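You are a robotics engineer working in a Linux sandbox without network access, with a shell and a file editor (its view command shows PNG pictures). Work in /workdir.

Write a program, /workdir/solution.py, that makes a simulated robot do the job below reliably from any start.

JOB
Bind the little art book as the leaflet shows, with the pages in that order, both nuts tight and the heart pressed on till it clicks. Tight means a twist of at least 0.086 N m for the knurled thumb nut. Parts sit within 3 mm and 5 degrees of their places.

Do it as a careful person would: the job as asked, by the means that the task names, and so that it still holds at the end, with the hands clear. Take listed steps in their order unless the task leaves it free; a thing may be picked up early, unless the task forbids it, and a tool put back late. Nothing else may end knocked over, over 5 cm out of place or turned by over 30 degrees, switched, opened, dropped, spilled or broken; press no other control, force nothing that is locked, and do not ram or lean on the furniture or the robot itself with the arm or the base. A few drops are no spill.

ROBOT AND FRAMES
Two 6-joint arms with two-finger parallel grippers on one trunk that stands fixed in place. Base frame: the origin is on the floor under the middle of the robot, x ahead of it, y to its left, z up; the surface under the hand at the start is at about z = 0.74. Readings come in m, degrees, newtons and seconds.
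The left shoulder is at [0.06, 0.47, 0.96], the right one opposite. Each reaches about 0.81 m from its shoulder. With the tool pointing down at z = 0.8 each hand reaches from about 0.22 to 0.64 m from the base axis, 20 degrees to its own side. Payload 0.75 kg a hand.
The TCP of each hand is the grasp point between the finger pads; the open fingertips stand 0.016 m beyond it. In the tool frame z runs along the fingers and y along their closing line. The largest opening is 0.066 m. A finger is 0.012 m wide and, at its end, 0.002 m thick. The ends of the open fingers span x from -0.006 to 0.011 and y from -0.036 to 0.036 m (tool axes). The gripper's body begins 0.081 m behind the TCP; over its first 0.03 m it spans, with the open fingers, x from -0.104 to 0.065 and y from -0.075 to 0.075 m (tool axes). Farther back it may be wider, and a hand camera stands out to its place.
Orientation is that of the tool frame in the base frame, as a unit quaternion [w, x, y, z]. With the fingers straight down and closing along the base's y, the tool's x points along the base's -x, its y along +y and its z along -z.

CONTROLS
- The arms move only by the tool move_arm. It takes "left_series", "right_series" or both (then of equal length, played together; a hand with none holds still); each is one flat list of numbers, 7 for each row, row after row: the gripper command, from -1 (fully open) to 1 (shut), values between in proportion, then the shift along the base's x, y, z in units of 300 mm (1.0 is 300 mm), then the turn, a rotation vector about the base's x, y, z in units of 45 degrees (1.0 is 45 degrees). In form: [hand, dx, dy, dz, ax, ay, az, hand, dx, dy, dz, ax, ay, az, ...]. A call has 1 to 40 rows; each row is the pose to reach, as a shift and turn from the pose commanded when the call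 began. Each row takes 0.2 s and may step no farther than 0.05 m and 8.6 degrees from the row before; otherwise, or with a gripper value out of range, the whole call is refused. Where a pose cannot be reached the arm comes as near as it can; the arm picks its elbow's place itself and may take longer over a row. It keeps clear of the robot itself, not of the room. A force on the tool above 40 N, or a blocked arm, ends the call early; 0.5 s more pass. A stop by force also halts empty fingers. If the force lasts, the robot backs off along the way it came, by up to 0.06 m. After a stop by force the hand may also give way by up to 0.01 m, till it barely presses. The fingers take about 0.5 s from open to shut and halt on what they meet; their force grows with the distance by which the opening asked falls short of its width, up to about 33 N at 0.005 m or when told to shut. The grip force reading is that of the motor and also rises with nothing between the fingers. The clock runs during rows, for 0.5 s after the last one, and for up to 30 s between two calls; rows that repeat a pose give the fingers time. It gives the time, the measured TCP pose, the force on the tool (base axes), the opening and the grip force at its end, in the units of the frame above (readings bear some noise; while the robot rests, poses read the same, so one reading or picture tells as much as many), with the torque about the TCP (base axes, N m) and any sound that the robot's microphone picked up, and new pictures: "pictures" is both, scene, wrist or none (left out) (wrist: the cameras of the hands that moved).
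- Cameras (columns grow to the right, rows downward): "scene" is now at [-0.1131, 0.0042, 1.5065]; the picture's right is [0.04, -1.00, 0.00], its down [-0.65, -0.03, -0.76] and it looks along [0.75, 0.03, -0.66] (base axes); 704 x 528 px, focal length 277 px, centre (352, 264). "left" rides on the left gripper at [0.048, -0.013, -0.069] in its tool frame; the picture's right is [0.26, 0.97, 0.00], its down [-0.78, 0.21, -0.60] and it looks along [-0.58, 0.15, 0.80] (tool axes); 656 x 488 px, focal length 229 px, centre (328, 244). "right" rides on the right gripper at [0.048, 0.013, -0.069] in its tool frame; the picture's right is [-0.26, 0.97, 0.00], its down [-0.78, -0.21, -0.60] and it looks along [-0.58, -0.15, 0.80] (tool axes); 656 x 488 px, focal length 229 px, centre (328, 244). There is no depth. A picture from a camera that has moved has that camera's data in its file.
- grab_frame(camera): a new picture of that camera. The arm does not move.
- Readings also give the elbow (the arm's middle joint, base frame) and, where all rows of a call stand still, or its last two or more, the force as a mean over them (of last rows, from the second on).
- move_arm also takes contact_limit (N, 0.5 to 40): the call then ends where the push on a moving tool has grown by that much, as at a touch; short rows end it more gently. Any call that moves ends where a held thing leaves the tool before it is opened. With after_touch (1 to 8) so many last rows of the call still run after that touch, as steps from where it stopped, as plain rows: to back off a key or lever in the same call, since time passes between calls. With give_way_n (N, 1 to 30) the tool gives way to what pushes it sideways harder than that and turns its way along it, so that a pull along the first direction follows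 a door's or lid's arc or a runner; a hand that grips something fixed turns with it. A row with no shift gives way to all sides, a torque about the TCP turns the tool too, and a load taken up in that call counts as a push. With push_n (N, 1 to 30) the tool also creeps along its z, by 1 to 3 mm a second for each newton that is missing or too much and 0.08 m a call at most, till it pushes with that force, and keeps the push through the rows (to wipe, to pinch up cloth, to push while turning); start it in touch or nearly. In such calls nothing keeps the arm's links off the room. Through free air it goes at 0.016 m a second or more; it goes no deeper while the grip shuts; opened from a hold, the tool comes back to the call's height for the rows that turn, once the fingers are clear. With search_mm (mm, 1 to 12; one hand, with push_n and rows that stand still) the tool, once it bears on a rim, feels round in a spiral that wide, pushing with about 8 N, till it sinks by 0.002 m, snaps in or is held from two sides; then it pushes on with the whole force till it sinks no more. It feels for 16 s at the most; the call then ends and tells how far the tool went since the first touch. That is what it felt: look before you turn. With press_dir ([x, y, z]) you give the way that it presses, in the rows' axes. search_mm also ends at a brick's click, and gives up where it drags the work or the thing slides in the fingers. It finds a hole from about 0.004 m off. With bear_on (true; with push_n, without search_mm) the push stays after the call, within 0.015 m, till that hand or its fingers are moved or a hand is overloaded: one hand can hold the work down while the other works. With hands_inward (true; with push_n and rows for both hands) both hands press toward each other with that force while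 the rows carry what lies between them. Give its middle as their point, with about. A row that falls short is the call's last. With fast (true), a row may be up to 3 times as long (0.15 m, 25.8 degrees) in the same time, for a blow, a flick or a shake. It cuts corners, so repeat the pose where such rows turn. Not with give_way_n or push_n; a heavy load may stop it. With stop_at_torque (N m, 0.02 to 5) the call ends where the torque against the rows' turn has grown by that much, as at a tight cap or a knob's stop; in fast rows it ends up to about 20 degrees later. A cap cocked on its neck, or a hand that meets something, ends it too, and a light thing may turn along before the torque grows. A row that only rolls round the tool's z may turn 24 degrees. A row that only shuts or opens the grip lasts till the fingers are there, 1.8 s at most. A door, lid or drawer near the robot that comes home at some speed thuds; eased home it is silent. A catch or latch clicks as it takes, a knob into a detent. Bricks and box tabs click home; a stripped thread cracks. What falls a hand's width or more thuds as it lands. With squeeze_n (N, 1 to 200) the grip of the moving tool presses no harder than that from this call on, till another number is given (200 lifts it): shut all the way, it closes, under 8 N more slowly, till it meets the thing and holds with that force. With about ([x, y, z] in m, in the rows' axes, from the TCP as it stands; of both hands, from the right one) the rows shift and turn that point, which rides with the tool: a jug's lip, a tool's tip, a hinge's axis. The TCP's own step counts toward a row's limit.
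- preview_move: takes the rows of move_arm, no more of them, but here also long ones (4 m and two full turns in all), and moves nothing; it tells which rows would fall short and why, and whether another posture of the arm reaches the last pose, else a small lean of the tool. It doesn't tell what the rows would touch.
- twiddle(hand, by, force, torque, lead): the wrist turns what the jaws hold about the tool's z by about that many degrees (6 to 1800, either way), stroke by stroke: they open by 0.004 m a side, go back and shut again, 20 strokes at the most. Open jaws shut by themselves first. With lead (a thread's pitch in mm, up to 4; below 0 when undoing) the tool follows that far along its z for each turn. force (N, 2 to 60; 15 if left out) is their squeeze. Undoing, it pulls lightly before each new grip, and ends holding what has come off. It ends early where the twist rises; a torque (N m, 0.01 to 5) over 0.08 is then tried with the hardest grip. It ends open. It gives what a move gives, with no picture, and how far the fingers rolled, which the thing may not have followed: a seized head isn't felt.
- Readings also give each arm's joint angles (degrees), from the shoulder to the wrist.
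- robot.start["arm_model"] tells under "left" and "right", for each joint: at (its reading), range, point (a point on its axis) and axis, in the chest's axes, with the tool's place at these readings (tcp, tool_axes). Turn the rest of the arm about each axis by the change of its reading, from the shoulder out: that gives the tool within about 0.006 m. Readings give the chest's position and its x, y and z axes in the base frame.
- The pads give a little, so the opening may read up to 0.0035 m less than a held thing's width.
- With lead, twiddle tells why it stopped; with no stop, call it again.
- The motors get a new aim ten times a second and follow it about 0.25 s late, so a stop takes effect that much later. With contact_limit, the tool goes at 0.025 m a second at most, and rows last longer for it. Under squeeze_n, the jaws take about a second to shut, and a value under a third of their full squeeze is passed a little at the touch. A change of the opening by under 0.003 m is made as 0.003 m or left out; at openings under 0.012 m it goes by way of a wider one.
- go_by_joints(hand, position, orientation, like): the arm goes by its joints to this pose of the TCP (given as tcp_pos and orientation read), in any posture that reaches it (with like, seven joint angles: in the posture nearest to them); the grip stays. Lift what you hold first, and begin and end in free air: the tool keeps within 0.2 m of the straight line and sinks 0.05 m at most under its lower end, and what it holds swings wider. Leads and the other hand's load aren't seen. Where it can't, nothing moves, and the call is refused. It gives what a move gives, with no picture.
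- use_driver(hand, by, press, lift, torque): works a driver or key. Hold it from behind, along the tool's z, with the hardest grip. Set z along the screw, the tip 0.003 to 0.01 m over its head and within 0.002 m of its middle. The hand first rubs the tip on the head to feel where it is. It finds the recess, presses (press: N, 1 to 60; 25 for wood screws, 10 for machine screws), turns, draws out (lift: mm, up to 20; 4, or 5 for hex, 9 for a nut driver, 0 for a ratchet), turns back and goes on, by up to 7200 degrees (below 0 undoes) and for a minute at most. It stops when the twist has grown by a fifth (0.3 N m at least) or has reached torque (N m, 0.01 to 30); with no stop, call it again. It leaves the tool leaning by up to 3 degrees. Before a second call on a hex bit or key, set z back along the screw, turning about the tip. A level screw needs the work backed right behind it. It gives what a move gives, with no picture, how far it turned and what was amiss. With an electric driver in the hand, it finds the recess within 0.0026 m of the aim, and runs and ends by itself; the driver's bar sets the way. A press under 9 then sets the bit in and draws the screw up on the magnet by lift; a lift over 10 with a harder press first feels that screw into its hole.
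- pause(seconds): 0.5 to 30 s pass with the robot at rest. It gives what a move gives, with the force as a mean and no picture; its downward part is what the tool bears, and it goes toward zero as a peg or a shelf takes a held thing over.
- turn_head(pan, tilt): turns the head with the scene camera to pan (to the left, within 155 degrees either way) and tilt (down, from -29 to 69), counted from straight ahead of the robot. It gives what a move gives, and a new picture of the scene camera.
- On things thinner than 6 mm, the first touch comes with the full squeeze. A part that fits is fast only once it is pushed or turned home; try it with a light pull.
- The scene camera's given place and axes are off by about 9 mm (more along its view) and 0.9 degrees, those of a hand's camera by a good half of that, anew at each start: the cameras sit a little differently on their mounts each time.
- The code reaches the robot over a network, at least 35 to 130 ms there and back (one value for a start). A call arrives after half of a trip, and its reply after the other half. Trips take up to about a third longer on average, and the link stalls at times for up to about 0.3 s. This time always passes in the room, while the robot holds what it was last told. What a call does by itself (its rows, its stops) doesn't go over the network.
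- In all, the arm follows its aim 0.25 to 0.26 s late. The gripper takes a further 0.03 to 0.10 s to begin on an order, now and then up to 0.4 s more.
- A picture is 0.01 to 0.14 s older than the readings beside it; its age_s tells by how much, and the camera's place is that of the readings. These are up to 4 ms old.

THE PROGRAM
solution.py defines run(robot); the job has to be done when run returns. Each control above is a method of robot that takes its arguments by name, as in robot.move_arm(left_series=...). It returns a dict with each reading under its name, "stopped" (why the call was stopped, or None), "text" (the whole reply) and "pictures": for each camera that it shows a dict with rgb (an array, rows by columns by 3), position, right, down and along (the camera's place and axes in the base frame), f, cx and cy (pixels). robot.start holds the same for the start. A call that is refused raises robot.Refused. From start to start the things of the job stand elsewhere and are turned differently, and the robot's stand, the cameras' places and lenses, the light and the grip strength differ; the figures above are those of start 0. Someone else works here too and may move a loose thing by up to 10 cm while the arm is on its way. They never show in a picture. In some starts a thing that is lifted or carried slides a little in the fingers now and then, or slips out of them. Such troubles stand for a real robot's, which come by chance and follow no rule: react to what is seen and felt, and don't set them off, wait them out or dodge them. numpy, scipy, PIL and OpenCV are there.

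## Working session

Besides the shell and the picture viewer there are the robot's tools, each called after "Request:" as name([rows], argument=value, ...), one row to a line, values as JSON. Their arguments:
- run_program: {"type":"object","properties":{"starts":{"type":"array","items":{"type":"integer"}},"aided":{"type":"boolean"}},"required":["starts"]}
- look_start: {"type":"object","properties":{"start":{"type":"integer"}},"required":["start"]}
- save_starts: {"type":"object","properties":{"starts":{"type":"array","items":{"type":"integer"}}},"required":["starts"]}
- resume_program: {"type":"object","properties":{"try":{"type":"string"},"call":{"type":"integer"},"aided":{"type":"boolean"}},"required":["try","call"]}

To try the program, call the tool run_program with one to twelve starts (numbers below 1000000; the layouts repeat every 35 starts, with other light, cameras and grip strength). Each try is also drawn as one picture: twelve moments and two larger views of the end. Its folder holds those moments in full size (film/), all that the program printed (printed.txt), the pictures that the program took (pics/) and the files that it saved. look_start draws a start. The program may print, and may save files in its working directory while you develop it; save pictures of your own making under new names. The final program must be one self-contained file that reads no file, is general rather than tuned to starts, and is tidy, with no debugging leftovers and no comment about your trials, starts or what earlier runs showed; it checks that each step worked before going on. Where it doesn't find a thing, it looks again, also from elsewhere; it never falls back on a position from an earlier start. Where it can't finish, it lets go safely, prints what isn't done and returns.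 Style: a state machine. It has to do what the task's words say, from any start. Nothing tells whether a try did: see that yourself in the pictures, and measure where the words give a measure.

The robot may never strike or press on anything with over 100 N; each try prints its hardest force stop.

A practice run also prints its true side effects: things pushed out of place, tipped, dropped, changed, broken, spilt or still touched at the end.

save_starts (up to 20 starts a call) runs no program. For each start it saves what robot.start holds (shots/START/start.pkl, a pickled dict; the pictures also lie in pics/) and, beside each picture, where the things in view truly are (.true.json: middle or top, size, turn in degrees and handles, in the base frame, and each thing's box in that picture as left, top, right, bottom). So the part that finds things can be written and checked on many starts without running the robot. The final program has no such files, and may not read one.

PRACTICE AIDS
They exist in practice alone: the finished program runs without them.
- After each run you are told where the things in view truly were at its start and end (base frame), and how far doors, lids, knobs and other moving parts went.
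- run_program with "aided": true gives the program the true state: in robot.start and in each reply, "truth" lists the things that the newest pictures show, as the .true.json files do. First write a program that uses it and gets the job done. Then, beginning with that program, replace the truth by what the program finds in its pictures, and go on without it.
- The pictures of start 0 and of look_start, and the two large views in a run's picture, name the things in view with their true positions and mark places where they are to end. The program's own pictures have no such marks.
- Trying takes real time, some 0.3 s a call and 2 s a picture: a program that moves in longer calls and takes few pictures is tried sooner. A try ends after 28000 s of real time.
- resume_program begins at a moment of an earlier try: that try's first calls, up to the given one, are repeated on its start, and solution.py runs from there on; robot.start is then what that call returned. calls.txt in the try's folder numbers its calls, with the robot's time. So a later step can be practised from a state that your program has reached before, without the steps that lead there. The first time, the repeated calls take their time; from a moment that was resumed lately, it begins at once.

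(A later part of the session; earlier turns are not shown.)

```bash
cd /workdir; ls; wc -l src/*.py; cat dev/ed.py; cat dev/build.py; cat dev/drive.py
```

```text
dev
old
pics
runs
shots
solution.py
src
start0
   425 src/a_core.py
   146 src/b_parts.py
   343 src/c_vision.py
    45 src/d_room.py
   317 src/e_work.py
   262 src/f_plan.py
   648 src/g_job.py
  2186 total
def edit(p,*pairs):
    p='/workdir/src/'+p; s=open(p).read()
    for a,b in pairs:
        assert s.count(a)==1,(p,a,s.count(a)); s=s.replace(a,b)
    open(p,'w').write(s)
def between(p,a,b,new):
    p='/workdir/src/'+p; s=open(p).read(); assert s.count(a)==1,(a,s.count(a)); i=s.index(a); j=s.index(b,i+1); open(p,'w').write(s[:i]+new+s[j:])
import glob
open('/workdir/dev/book.py','w').write('\n\n'.join(open(f).read() for f in sorted(glob.glob('/workdir/src/*.py'))))
"""dev only: runs the state machine with checkpoints, so that resume_program can go on from one."""
import sys; sys.path.insert(0,'/workdir/dev')
import book, pickle, traceback, os, io, time
from book import *
from harness import Recorder, Player
SH={k:getattr(book,k) for k in('PAGE','SPACER','FRONT_COVER','BACK_COVER','NUT','HEART')}
class Pk(pickle.Pickler):
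    def persistent_id(s,o):
        if isinstance(o,(Recorder,Player)): return 'robot'
        if isinstance(o,Shape): return [k for k,v in SH.items() if v is o][0]
        if isinstance(o,Relief): return ('relief',__import__('zlib').compress(o.heights.tobytes(),1))
        if isinstance(o,State): return ('state',o.name)
def loads(b,robot):
    class U(pickle.Unpickler):
        def persistent_load(s,k):
            if k=='robot': return robot
            if k[0]=='state': return State[k[1]]
            if k[0]=='relief':
                r=Relief(); r.heights=np.frombuffer(__import__('zlib').decompress(k[1]),np.float32).reshape(r.heights.shape).copy(); return r
            return SH[k]
    return U(io.BytesIO(b)).load()
def dumps(o):
    f=io.BytesIO(); Pk(f).dump(o); return f.getvalue()
def checkpoint(run,call,robot=None,state=None):
    return loads([b for n,s,b in pickle.load(open(f'/workdir/runs/{run}/ck.pkl','rb')) if n==call and state in(None,s)][-1],robot)
def drive(robot,resume=None,stop=lambda job,state:False,after=None,before=None):
    robot=Recorder(robot); base=0; cks=[]; t0=time.time()
    if resume:
        base=resume[1]; job,state=checkpoint(*resume[:2],robot,*resume[2:])
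        for k,v in Binder(robot).__dict__.items(): job.__dict__.setdefault(k,v)
    else: job,state=Binder(robot),State.SURVEY
    try:
        if before: state=before(job,state) or state
        while state is not State.DONE and not stop(job,state):
            state=job.step(state)
            n=base+len(robot.log)-1; cks.append((n,state.name,dumps((job,state)))); log('@',n,state.name,int(time.time()-t0))
        if after: after(job)
    except Exception:
        log(traceback.format_exc()); print(traceback.format_exc()[-300:])
    finally:
        open('base','w').write(str(base)); robot.save(); pickle.dump(cks,open('ck.pkl','wb'))
```

```bash
cd /workdir; cat src/g_job.py
```

```text
# ---------------------------------------------------------------------------------------------
# The job
# ---------------------------------------------------------------------------------------------

class State(Enum):
    SURVEY = auto()
    PLAN = auto()
    LOOK = auto()
    SEARCH = auto()
    LOCATE = auto()
    DRAG = auto()
    PICK = auto()
    SET_DOWN = auto()
    THREAD = auto()
    SEAT = auto()
    SCREW = auto()
    TIGHTEN = auto()
    PRESS = auto()
    CHECK = auto()
    RECOVER = auto()
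    FINISH = auto()
    DONE = auto()


RELEASE_HEIGHT = 3 * MM
PATIENCE = 90  # steps without a part being added to the book
# How far a held part may slide (mm) and swivel (degrees), along and about the tool's axes.
PLAY = {PAGE: (3, 0.25, 3, 0.6, 3, 0.6), NUT: (1.5, 0.25, 0.5, 0.05, 0.05, 0.05), HEART: (2, 0.25, 1, 0.6, 1.2, 3.5)}
# Where a nut is tried on its post (mm, along the tool's x and y); the first is surely beside the hole.
PROBES = (0, 5), (0, 0), (2.2, 0), (-2.2, 0), (1.1, 2), (-1.1, -2), (-1.1, 2), (1.1, -2), (4.4, 0), (-4.4, 0)
# A nut runs free for six turns and is seated after seven; it takes more where the thread catches late.
FREE_RUN, SEATED, MOST_TURNS = 2260 * DEG, 2560 * DEG, 3600 * DEG
FULL_TWIST = 0.18  # N m: what is asked for, plus the friction of the wrist and of the fingertips on the cover


class Binder(Workshop):
    """The states of the job; each does one step, checks it, and names the next state."""

    def __init__(self, robot):
        super().__init__(robot)
        self.part = self.move = self.failed = self.trouble = None
        self.steps = self.setbacks = self.helps = self.record = 0
        self.slack = None  # the nut that is on but not yet tight
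        self.turned = dict.fromkeys(self.nuts, 0.0)
        self.complaints, self.clues = [], []

    def step(self, state):
        self.steps += 1
        if len(self.seats) > self.record:
            self.record, self.steps = len(self.seats), 0
        if self.steps > PATIENCE and not self.carried or self.steps > PATIENCE + 10:
            state = State.FINISH
        try:
            return getattr(self, "do_" + state.name.lower())()
        except (Setback, self.robot.Refused, ValueError) as setback:
            log("SETBACK", state.name, repr(setback), "" if isinstance(setback, Setback) else __import__("traceback").format_exc())  #DEV
            self.setbacks += 1
            self.failed = self.failed if state is State.RECOVER else state
            return State.RECOVER

    # Finding and planning

    def do_survey(self):
        self.survey()
        log("lost", [part.name for part in self.parts if part.lost])  #DEV
        return State.PLAN if self.back.lost else State.LOCATE

    def next_parts(self):
        """The parts of which one has to be moved next, and the places that it may go to."""
        for part in (*self.nuts, self.heart):
            if len(self.seats) < 3 and Planner(self, part).awkward():
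                return [part], []
        step = gap(self.back.pose, self.site)
        if np.linalg.norm(step[:3]) > 10 * MM or np.linalg.norm(step[3:]) > 10 * DEG:
            return [self.back], [self.site]
        order = [*itertools.chain(*(([page], self.spacers) for page in self.pages)), [self.front], self.nuts, self.nuts,
                 [self.heart]]
        parts = [part for part in order[len(self.seats) - 1] if part not in self.seats]
        shape, seat = parts[0].shape, self.stack_top @ shift(z=parts[0].shape.thickness)
        if shape is NUT:
            return parts, [seat @ shift(*self.free_post) @ turn("z", yaw * DEG) for yaw in range(0, 360, 15)]
        if shape is HEART:
            return parts, [self.stack_top @ HEART_SEAT]
        return parts, [seat @ level(0, 0, RELEASE_HEIGHT, k * np.pi) for k in range(shape.symmetry)]

    @property
    def free_post(self):
        seats = [self.seats[nut][0, 3] for nut in self.nuts if nut in self.seats]
        return POSTS[1] if seats and seats[0] < 0 else POSTS[0]

    def do_plan(self):
        self.setbacks = self.helps = 0
        for part in self.parts:
            if part.pose is None or part is self.top and part.lost:
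                return self.miss(part)
        if self.slack:
            self.part = self.slack
            return State.TIGHTEN
        if not self.loose:
            return State.FINISH
        if self.loose == [self.heart] and self.clicked:
            return State.CHECK
        if self.site is None:
            self.site = choose_site(self)
            log("site", apply(self.site, BACK_COVER.middle) * 1000)  #DEV
        parts, places = self.next_parts()
        planners = [Planner(self, part) for part in parts if not part.lost]
        if not planners:
            return self.miss(parts[0])
        planners.sort(key=lambda planner: planner.starts[0][0] if planner.starts else np.inf)
        ways = (Planner.direct, Planner.by_stop, Planner.by_drag, Planner.by_clearing) if places else (Planner.aside,)
        for means, planner in itertools.product(ways, planners):
            if move := means(planner, places):
                self.move, self.part = move, move.part
                log("PLAN", self.part.name, self.move.arm.side, means.__name__, self.part.middle * 1000, self.move.target[:3, 3] * 1000, self.move.cost)  #DEV
                return State.LOOK
        self.complaints.append(f"No hand can take the {parts[0].name} where it lies.")
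        return State.FINISH

    def miss(self, part, views=()):
        """Note that a part is not where some pictures should show it, so that it is searched for."""
        self.part, self.clues, part.lost = part, list(views), True
        self.trouble = self.mat[:3, 3] if part.pose is None else part.middle
        return State.SEARCH

    def do_look(self):
        part, expected = self.part, self.part.pose
        self.take(self.move.arm)
        views = self.close_views(part.middle, expected @ self.move.hold.tool)
        pose = examine(views, part, expected)
        if pose is None:
            return self.miss(part, views)
        self.settle(part, pose)
        step = gap(expected, pose)
        log("  seen", step[:3] * 1000, step[3:] / DEG)  #DEV
        if np.linalg.norm(step[:3]) > 5 * MM or np.linalg.norm(step[3:]) > 10 * DEG:
            return State.PLAN
        return State.DRAG if self.move.way is Way.DRAG else State.PICK

    def do_search(self):
        """Look round the place of some trouble, ever wider while the part in work is not found."""
        part, views, self.clues = self.part, self.clues, []
        for inner, outer in (0.0, 0.12), (0.12, 0.25), (0.25, 0.9):
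            views += self.look_round(self.trouble, inner, outer)
            self.review(part, views, self.trouble, outer)
            log("  searched", outer, len(views), [part.name for part in self.parts if part.lost])  #DEV
            if part.lost:
                continue
            if self.over_post(part):
                self.mount(part)
                part.on_posts = True
            return State.SEAT if self.over_posts(part) else State.LOCATE
        self.complaints.append(f"The {part.name} cannot be found.")
        return State.FINISH

    def over_posts(self, part):
        """Whether a loose board lies with its holes at the posts."""
        return part.shape in BOARDS and part not in self.seats and distance(part.pose, self.back.pose) < 8 * MM

    def over_post(self, part):
        """Whether a loose nut stands with its hole at the free post."""
        return (part.shape is NUT and part not in self.seats and self.top is self.front
                and distance(part.pose, self.back.pose @ shift(*self.free_post)) < 3 * MM)

    def book_views(self, point):
        tool = self.back.pose @ pointing((1 + self.arm.sign) * np.pi / 2, -20 * DEG)
        return self.close_views(point, tool)

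    def do_locate(self):
        top = self.top
        if top.pose is None:
            return self.miss(top)
        self.take(self.best_arm(top.middle))
        views = self.book_views(top.middle)
        for guess in self.top_guesses():
            if (pose := examine(views, top, guess)) is not None:
                log("  located", gap(top.pose, pose)[:3] * 1000, gap(top.pose, pose)[3:] / DEG)  #DEV
                self.settle(top, pose)
                return State.PLAN
        return self.miss(top, views)

    # Moving parts

    def reach_round(self, tool, opening, depth):
        """Come down to a pose with the fingers open; the last stretch, of that depth, is straight."""
        arm = self.arm
        arm.set_opening(opening)
        self.travel(arm.drawn_in(shift(z=depth + 30 * MM) @ tool))
        if arm.home_in(shift(z=depth) @ tool, np.eye(4), 1.2 * MM, tries=4) > 2.5 * MM:
            raise Setback("the hand does not come to rest over the " + self.part.name)
        return arm.sink(arm.tool[2, 3] - tool[2, 3])

    def take_hold(self):
        part, arm, hold = self.part, self.arm, self.move.hold
        short = self.reach_round(part.pose @ hold.tool, hold.opening, hold.depth + 2 * MM)
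        log("  sunk", short * 1000, gap(arm.tool, part.pose @ hold.tool)[:3] * 1000)  #DEV
        if short > min(hold.depth - 1.2 * MM, 3 * MM):
            raise Setback("the fingers do not get round the " + part.name)
        if hold.width:
            arm.ease()
            arm.squeeze(15 if part.shape in BOARDS else 30)
            log("  gripped", arm.opening * 1000, arm.reply[arm.side + "_gripper_force"])  #DEV
            if not arm.grips(hold.width):
                raise Setback("the fingers have not closed on the " + part.name)

    def do_drag(self):
        part, arm, pinched = self.part, self.arm, self.move.hold.width > 0
        self.take_hold()
        way = gap(part.pose, self.move.target)[:3] * [1, 1, 0]
        part.pose, end = shift(*way) @ part.pose, shift(*way) @ arm.tool
        if pinched:
            arm.glide(end, speed=0.04)
            arm.release()
        else:
            arm.glide(shift(*way / np.linalg.norm(way) * RAKE_GAP) @ end, end, speed=0.04)
        arm.rise(30 * MM)
        return State.PLAN

    def do_pick(self):
        part, arm, hold = self.part, self.arm, self.move.hold
        self.take_hold()
        held = inverse(arm.tool) @ part.pose
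        self.carried, self.held = part, shift(y=(inverse(hold.tool) - held)[1, 3]) @ held
        self.setbacks, part.on_posts = 0, False
        arm.rise(30 * MM)
        log("  lifted", arm.opening * 1000)  #DEV
        if not arm.grips(hold.width):
            raise Setback("the " + part.name + " has stayed behind")
        return self.delivery()

    def delivery(self):
        """The state that brings the carried part to its target."""
        if self.move.way is Way.SET_DOWN or self.part is self.back:
            return State.SET_DOWN
        return {NUT: State.SCREW, HEART: State.PRESS}.get(self.part.shape, State.THREAD)

    def in_hand(self):
        """Measure how the carried part sits in the fingers. The pads centre it between them, so it
        can only slide and swivel in their plane. Returns the picture, with the part masked."""
        part, hold, view = self.carried, self.move.hold, self.snap()
        tool = view.camera @ inverse(self.arm.camera_in_tool())
        play = np.multiply(PLAY.get(part.shape, PLAY[PAGE]), [MM] * 3 + [DEG] * 3)
        free = play > [0.3 * MM] * 3 + [1 * DEG] * 3
        held = nudge(gap(np.eye(4), self.held @ hold.tool) * free) @ inverse(hold.tool)
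        pose, count, share = fit([view], part, tool @ held, play, (20, 12, 6, 3, 2), axes=inverse(held))
        log("  in hand", count, share, gap(np.eye(4), inverse(tool) @ pose @ hold.tool) / ([MM] * 3 + [DEG] * 3))  #DEV
        seen = count >= 8 and share > (0.25 if part.shape in BOARDS else 0.4)
        if not self.arm.grips(hold.width) or not seen and part.shape is not NUT:
            raise Setback("the " + part.name + " does not show in the hand")
        self.held = inverse(tool) @ pose if seen else held
        view.hide(apply(inverse(view.camera) @ tool @ self.held, part.corners()), 3)
        return view

    @property
    def load(self):
        """The pose of the carried part."""
        return self.arm.tool @ self.held

    def lower(self, z, stride=5 * MM):
        """Lower the carried part to a height. Returns by how much it has stayed above."""
        return self.arm.sink(self.load[2, 3] - z, stride)

    def let_go(self, pose):
        arm = self.arm
        arm.ease()
        arm.release()
        self.carried.pose, self.carried = pose, None
        arm.rise(self.clear_height())

    def clear_height(self):
        """How far the hand has to rise to be clear of what it has been working on."""
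        near = self.back.pose is not None and distance(self.arm.tool, self.back.pose) < 0.1
        return np.clip(near * (self.tips[2, 3] + 35 * MM - self.arm.tool[2, 3]) if near else 0, 30 * MM, 0.1)

    def do_set_down(self):
        part, arm, target = self.part, self.arm, self.move.target
        self.travel(arm.drawn_in(shift(z=35 * MM) @ target @ inverse(self.held)))
        if part is not self.back:
            with contextlib.suppress(Setback):
                self.in_hand()
        arm.home_in(shift(z=4 * MM) @ target, self.held, 2 * MM, tries=2)
        short = self.lower(target[2, 3] - 0.5 * MM)
        log("  set down", short * 1000)  #DEV
        if short > 4 * MM:
            raise Setback("something lies under the " + part.name)
        self.let_go(level(*target[:2, 3], part.lowest(target) + part.shape.thickness, yaw_of(target)))
        if self.setbacks:
            return State.SEARCH
        return State.LOCATE if part is self.back else State.PLAN

    # Boards

    def find_posts(self, view, posts=POSTS):
        """Refine the book's place by the tips of its posts. Returns their frame, or None if one does not show."""
        spread = np.array([0.7 * MM, 0.7 * MM, 0.5 * MM, 1e-4, 1e-4, 0.8 * DEG])
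        tips, _, _ = fit([view], Part("posts", Pins(posts), ()), self.tips, spread, (4, 3, 2))
        shares = [fit([view], Part("post", Pins([post]), ()), tips, spread / 100, (2,))[2] for post in posts]
        log("  posts", np.array(shares), gap(self.tips, tips)[:3] * 1000, gap(self.tips, tips)[5] / DEG)  #DEV
        if min(shares) < 0.35:
            return None
        self.place_book(tips)
        return tips

    def top_guesses(self):
        """Where the book's uppermost board may be: where it was, or turned about one of the posts."""
        angles, posts = np.array([12, -12, 24, -24, 36, -36]) * DEG, apply(self.back.pose, POSTS)
        return [self.top.pose] + [shift(*post) @ turn("z", angle) @ shift(*-post) @ self.top.pose
                                  for angle in angles for post in posts]

    def find_book(self, views):
        """Refine the book's place by its uppermost board."""
        fits = []
        for guess in self.top_guesses():
            fits.append(fit(views, self.top, guess, ANYHOW * [1, 1, 0.5, 1, 1, 1], (12, 6, 4, 2, 2)))
< truncated lines 315-346 >
...eld)[:3] * 1000, gap(goal, pose @ self.held)[5] / DEG)  #DEV
                return self.travel(pose)
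        raise Setback("the hand cannot get near the posts")

    def facing(self, pose):
        """The seat on top of the stack for the board in work, the way round that is nearest to a pose."""
        halves = round(wrap(yaw_of(pose) - yaw_of(self.back.pose)) / np.pi) * (self.part.shape.symmetry - 1)
        return level(0, 0, self.part.shape.thickness, halves * np.pi)

    def work_down(self, z, stride, wiggles):
        """Lower the carried board to a height; where it catches, bear on it lightly and wiggle it.
        Returns whether it has got there."""
        arm, angles = self.arm, [angle * DEG for angle in range(3, 3 + wiggles)]
        while (short := self.lower(z, stride)) > 1.5 * MM:
            while self.load[2, 3] - z > short - 1.2 * MM:
                log("  caught", short * 1000, gap(self.load, self.tips @ self.facing(self.move.target))[:3] * 1000, arm.force)  #DEV
                if not angles:
                    return False
                arm.bear_down(7)
                arm.wiggle(angles.pop(0))
        return True

    def do_thread(self):
        """Put a board over the tips, past the step where the posts widen, and down to the stack."""
        arm, over = self.arm, self.facing(self.move.target)
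        self.beside_posts(self.tips @ over)
        tips = self.aim_at_posts(self.in_hand())
        arm.home_in(shift(z=1.5 * MM) @ tips @ over, self.held, 0.6 * MM)
        start, lowest = (tips @ over)[2, 3], (self.stack_top @ over)[2, 3] + RELEASE_HEIGHT
        if not self.work_down(start - 4 * MM, 3 * MM, wiggles=1):
            raise Setback("the holes have missed the posts")
        if self.work_down(np.clip(lowest, start - 10 * MM, start - 8 * MM), 4 * MM, wiggles=3):
            self.work_down(lowest, 7 * MM, wiggles=2)
        if self.part is self.front:
            arm.wiggle(2.5 * DEG)  # It ends at the step, and may rest there on one side unfelt.
        log("  threaded", gap(self.stack_top @ over, self.load)[:3] * 1000, gap(self.stack_top @ over, self.load)[5] / DEG, arm.force)  #DEV
        self.place_book(self.load @ inverse(over))
        self.let_go(self.stack_top @ over)
        return State.SEAT

    def on_posts(self, views, seat):
        """Find the board in work on the posts, on its seat or caught above it; None if it is not there."""
        fits = [fit(views, self.part, shift(z=rise) @ seat, ANYHOW, (12, 8, 4, 2, 2))
                for rise in np.arange(0, self.tips[2, 3] - seat[2, 3] + 5 * MM, 8 * MM)]
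        pose, count, share = max(fits, key=lambda found: found[1])
        log("  seated", count, share, gap(seat, pose)[:3] * 1000, gap(seat, pose)[3:] / DEG)  #DEV
        there = count >= 25 and share > 0.45 and distance(pose, seat) < 8 * MM and abs(gap(seat, pose)[5]) < 8 * DEG
        return pose if there else None

    def do_seat(self):
        """Check that a board has gone all the way down the posts, and help it if it has not."""
        part, over = self.part, self.facing(self.part.pose)
        seat = self.stack_top @ over

        def down(pose):
            return (apply(pose, POSTS)[:, 2] - seat[2, 3]).max() < 2.2 * MM

        self.take(self.arm or self.best_arm(part.middle)).set_opening(FULL_OPENING)
        views = [self.snap()]
        pose = self.on_posts(views, seat)
        if pose is None or not down(pose):
            views = self.book_views(apply(seat, part.shape.middle))
            pose = self.on_posts(views, seat)
        if pose is None:
            self.helps += 1
            return self.miss(part, views) if self.helps < 3 else State.LOCATE
        if down(pose):
            self.place_book(pose @ inverse(over))
            self.bind(part, over)
            self.find_posts(views[-1])
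            return State.PLAN
        part.pose, part.lost, part.on_posts = pose, False, True
        self.helps += 1
        if self.helps > 2:
            return State.PLAN
        arm = self.touch(pose[:3, 3])
        for _ in range(2):
            arm.sink(arm.tool[2, 3] - seat[2, 3] - FINGERTIP[2] + 2 * MM)
            arm.wiggle(7 * DEG)
        arm.ease()
        arm.rise(self.clear_height())
        return State.SEAT

    def touch(self, point):
        """Bring the shut fingertips down on a point of the book. Returns the arm."""
        arm = self.take(self.best_arm(point))
        tool = turn("z", yaw_of(self.back.pose)) @ pointing((1 + arm.sign) * np.pi / 2)
        tool = shift(*point - tool[:3, :3] @ FINGERTIP) @ tool
        self.reach_round(tool, 0.0, 3 * MM)
        return arm

    # Nuts

    def feel_for_tip(self, goal):
        """Touch the post with the nut, here and there round a goal, till it sinks over the tip."""
        arm, axes = self.arm, goal @ inverse(self.held)
        for k, (x, y) in enumerate(PROBES):
            arm.home_in(shift(*axes[:2, :2] @ [x * MM, y * MM], 3 * MM) @ goal, self.held, 0.6 * MM, tries=3)
            self.lower(goal[2, 3] - 6 * MM, 1.5 * MM)
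            drop = gap(self.load, goal)[2]
            log("  probe", x, y, axes[:3, :3].T @ gap(goal, self.load)[:3] * 1000, arm.preload * 1000, arm.force)  #DEV
            if drop > 4.2 * MM:
                raise Setback("the nut has missed the post")
            if k and drop > 1.2 * MM:
                return
            goal = shift(z=-max(drop, 0) if k else -drop) @ goal
            arm.rise(8 * MM)
        raise Setback("the nut does not go over the post")

    def mount(self, nut):
        """Note that a nut is on the free post."""
        self.bind(nut, shift(*self.free_post) @ shift(z=NUT.thickness + 4 * MM))
        self.slack, self.carried = nut, None

    def do_screw(self):
        """Set a nut on its post and give it its first turn."""
        part, arm, post = self.part, self.arm, self.free_post
        seat = shift(*post) @ shift(z=NUT.thickness)
        over = inverse(self.tips) @ arm.wound_back(self.tips @ seat @ inverse(self.held)) @ self.held
        self.beside_posts(self.tips @ over, post[None])
        self.feel_for_tip(self.aim_at_posts(self.in_hand(), post[None]) @ over)
        self.mount(part)
        self.turned[part] = 0.0
        self.light_stroke()
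        log("  started", gap(self.tips @ over, self.load)[:3] * 1000)  #DEV
        arm.release()
        arm.rise(30 * MM)
        return State.PLAN

    def find_nut(self):
        """Find the nut in work on its post. Returns the point of the cover under it, or None if it has come off."""
        part = self.part
        views = self.close_views(part.middle, self.arm.wound_back(part.pose @ holds(NUT)[0].tool))
        self.find_book(views)
        pose, count, share = fit(views, part, part.pose, np.array([0.7 * MM, 0.7 * MM, 2 * MM, 1e-4, 1e-4, 1e-4]), (6, 4, 2, 2))
        log("  nut", count, share, (inverse(self.front.pose) @ pose)[:3, 3] * 1000, round(self.turned[part] / DEG))  #DEV
        if count < 12 or share < 0.4 or distance(pose, part.pose) > 2.5 * MM or min(marks_seen(views, part, pose)) < 1:
            pose = part.pose if part.on_posts else None
        return None if pose is None else np.r_[pose[:2, 3], self.front.pose[2, 3]]

    def do_tighten(self):
        """One stroke of the wrist: a light one while the nut runs free, a firm one near its seat."""
        part, hold, free = self.part, holds(NUT)[0], self.turned[self.part] + 2 * ROLL_RANGE < FREE_RUN
        arm = self.take(self.best_arm(part.middle))
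        foot = self.find_nut()
        if foot is None:
            self.slack = None
            del self.seats[part]
            return self.miss(part)
        tool = shift(*foot) @ shift(z=FINGERTIP[2] + (5.5 if free else 1.5) * MM) @ pointing(0)
        part.on_posts = False
        self.reach_round(arm.wound_back(tool), hold.opening, 4 * MM)
        arm.squeeze(200)
        if not arm.grips(hold.width):
            raise Setback("the nut is not between the fingers")
        part.on_posts = True
        if free:
            self.light_stroke()
        elif self.firm_stroke():
            self.slack = None
        elif self.turned[part] > MOST_TURNS:
            self.slack = None
            self.complaints.append("A nut is down, but has not been felt to be tight.")
        self.seats[part][2, 3] = self.seats[self.front][2, 3] + NUT.thickness + 4 * MM * max(0, 1 - self.turned[part] / SEATED)
        arm.release()
        self.dev_nut("released")  #DEV
        arm.rise(30 * MM)
        return State.PLAN if self.slack else State.LOCATE

    def light_stroke(self):
        """Turn the nut as far as the wrist goes, following it down its thread."""
        arm, before = self.arm, self.arm.roll_left
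        arm.roll(before, 12 * DEG, push_n=6, stop_at_torque=0.08)
        self.turned[self.part] += before - arm.roll_left
        arm.take_aim()

    def firm_stroke(self):
        """Hold the book down with the fingertips and turn on, bit by bit. Returns whether the nut is
        tight: it has had all its turns, and withstands the full twist while the pads slip round it."""
        arm, part, twists = self.arm, self.part, []
        arm.bear_down(22, 1.5 * MM)
        self.dev_nut("gripped")  #DEV
        while arm.roll_left > 15 * DEG and (self.turned[part] < SEATED or len(twists) < 4):
            angle = min(arm.roll_left, 45 * DEG if self.turned[part] < SEATED - 180 * DEG else 15 * DEG)
            arm.bear_down(22)
            arm.roll(angle, 5 * DEG)
            self.turned[part] += angle
            twists.append(arm.twist)
            log("  firm", round(self.turned[part] / DEG), arm.twist, arm.force, arm.opening * 1000, arm.tool[:3, 3] * 1000)  #DEV
        self.dev_nut("turned")  #DEV
        arm.bear_down(0)
        return self.turned[part] >= SEATED and np.mean(twists[-4:]) > FULL_TWIST

    def dev_nut(self, tag):  #DEV
        arm = self.arm  #DEV
        if "truth" not in self.robot.start or self.turned[self.part] < FREE_RUN - 400 * DEG:  #DEV
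            return  #DEV
        if getattr(self, "dev_away", None) != arm.side:  #DEV
            self.dev_away = arm.side  #DEV
            self.robot.turn_head(pan=150, tilt=0)  #DEV
            self.robot.grab_frame(camera=[a.side for a in self.arms if a is not arm][0])  #DEV
        t = self.robot.grab_frame(camera=arm.side).get("truth", [])  #DEV
        log("  truth", tag, [(x["name"][:5], x["yaw"], round(x["centre"][2] * 1000, 1), round(np.hypot(*(x["centre"][:2] - arm.tool[:2, 3])) * 1000)) for x in t if "front" in x["name"] or "nut" in x["name"]])  #DEV

    # The heart

    @property
    def clicked(self):
        return any(arm.clicked for arm in self.arms)

    def push_till_click(self, forces):
        """Push ever harder till the heart clicks, then take the hand off it."""
        arm = self.arm
        for force in forces:
            if not arm.clicked:
                arm.bear_down(force)
                log("  push", force, arm.force, arm.tool[:3, 3] * 1000)  #DEV
        arm.bear_down(0)
        arm.release()
        arm.rise(self.clear_height())

    def do_press(self):
        """Set the heart on its stud and push it home, as hard as the grip on it allows."""
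        arm = self.arm
        self.travel(shift(z=35 * MM) @ self.front.pose @ HEART_SEAT @ inverse(self.held))
        self.find_book([self.in_hand()])
        seat, arm.clicked = self.front.pose @ HEART_SEAT, False
        arm.home_in(shift(z=STUD[2] + 2 * MM) @ seat, self.held, 0.6 * MM)
        self.heart.pose, self.carried = seat, None
        arm.sink(self.load[2, 3] - seat[2, 3], 2 * MM)
        log("  heart", (inverse(seat) @ self.load)[:3, 3] * 1000, gap(seat, self.load)[3:] / DEG)  #DEV
        self.push_till_click((12, 18, 24))
        return State.CHECK

    def do_check(self):
        """See that the heart sits as it should. If it has not clicked, press on its top, or else take it off again."""
        part = self.part = self.heart
        self.take(self.arm or self.best_arm(self.front.middle))
        views = self.book_views(apply(self.front.pose, STUD))
        self.find_book(views)
        seat = self.front.pose @ HEART_SEAT
        pose, count, share = fit(views, part, seat, np.array([5 * MM, 5 * MM, 2 * MM, 0.02, 0.02, 0.2]), (12, 8, 4, 2, 2))
        log("  check", self.clicked, count, share, (inverse(seat) @ pose)[:3, 3] * 1000, gap(seat, pose)[3:] / DEG)  #DEV
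        if count < 15 or share < 0.4:
            for arm in self.arms:
                arm.clicked = False
            return self.miss(part, views)
        part.pose, in_place = pose, distance(pose, seat) < 3 * MM
        if self.clicked:
            self.bind(part, HEART_SEAT)
            if not in_place or abs(gap(seat, pose)[5]) > 5 * DEG:
                self.complaints.append("The heart sits askew.")
        elif in_place and not self.helps:
            self.helps += 1
            self.touch(apply(pose, HEART.middle))
            self.push_till_click((15, 22, 29, 36))
            return State.CHECK
        return State.PLAN

    # Trouble and the end

    def do_recover(self):
        """With the part still in hand: try again, then put it back, then lay it down on the spot.
        With an empty hand: get clear and look at what has happened."""
        if self.failed is State.SURVEY:
            return State.SURVEY
        arm, part = self.take(self.arm or self.arms[0]), self.carried
        if self.setbacks == 1 or part is None:
            self.trouble = arm.tool[:3, 3]
        if part and arm.grips(self.move.hold.width):
            if self.setbacks <= 3:
                arm.rise(self.clear_height())
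                if self.setbacks == 3:
                    self.move = replace(self.move, target=part.pose, way=Way.SET_DOWN)
                return self.delivery()
            self.lower(TABLE_TOP + part.shape.thickness)
        if part:
            part.pose = level(*self.load[:2, 3], MAT_TOP + part.shape.thickness, yaw_of(self.load))
            self.carried, part.lost, self.trouble = None, True, part.middle
        if arm.grip == 1:
            arm.release()
        arm.rise(self.clear_height())
        if self.part is None:
            return State.PLAN
        return State.SEAT if self.part.pose is not None and self.over_posts(self.part) else State.SEARCH

    def do_finish(self):
        with contextlib.suppress(Setback, self.robot.Refused):
            if self.carried:
                self.lower(TABLE_TOP + self.carried.shape.thickness)
                self.let_go(self.load)
            if self.arm:
                self.take(self.arm)
                self.park()
        left = [part.name for part in self.loose] + ["tightening of a nut"] * bool(self.slack)
        print(*self.complaints, "Not done: " + ", ".join(left) + "." if left else "The book is bound.")
        return State.DONE


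def run(robot):
    binder, state = Binder(robot), State.SURVEY
    while state is not State.DONE:
        state = binder.step(state)
```

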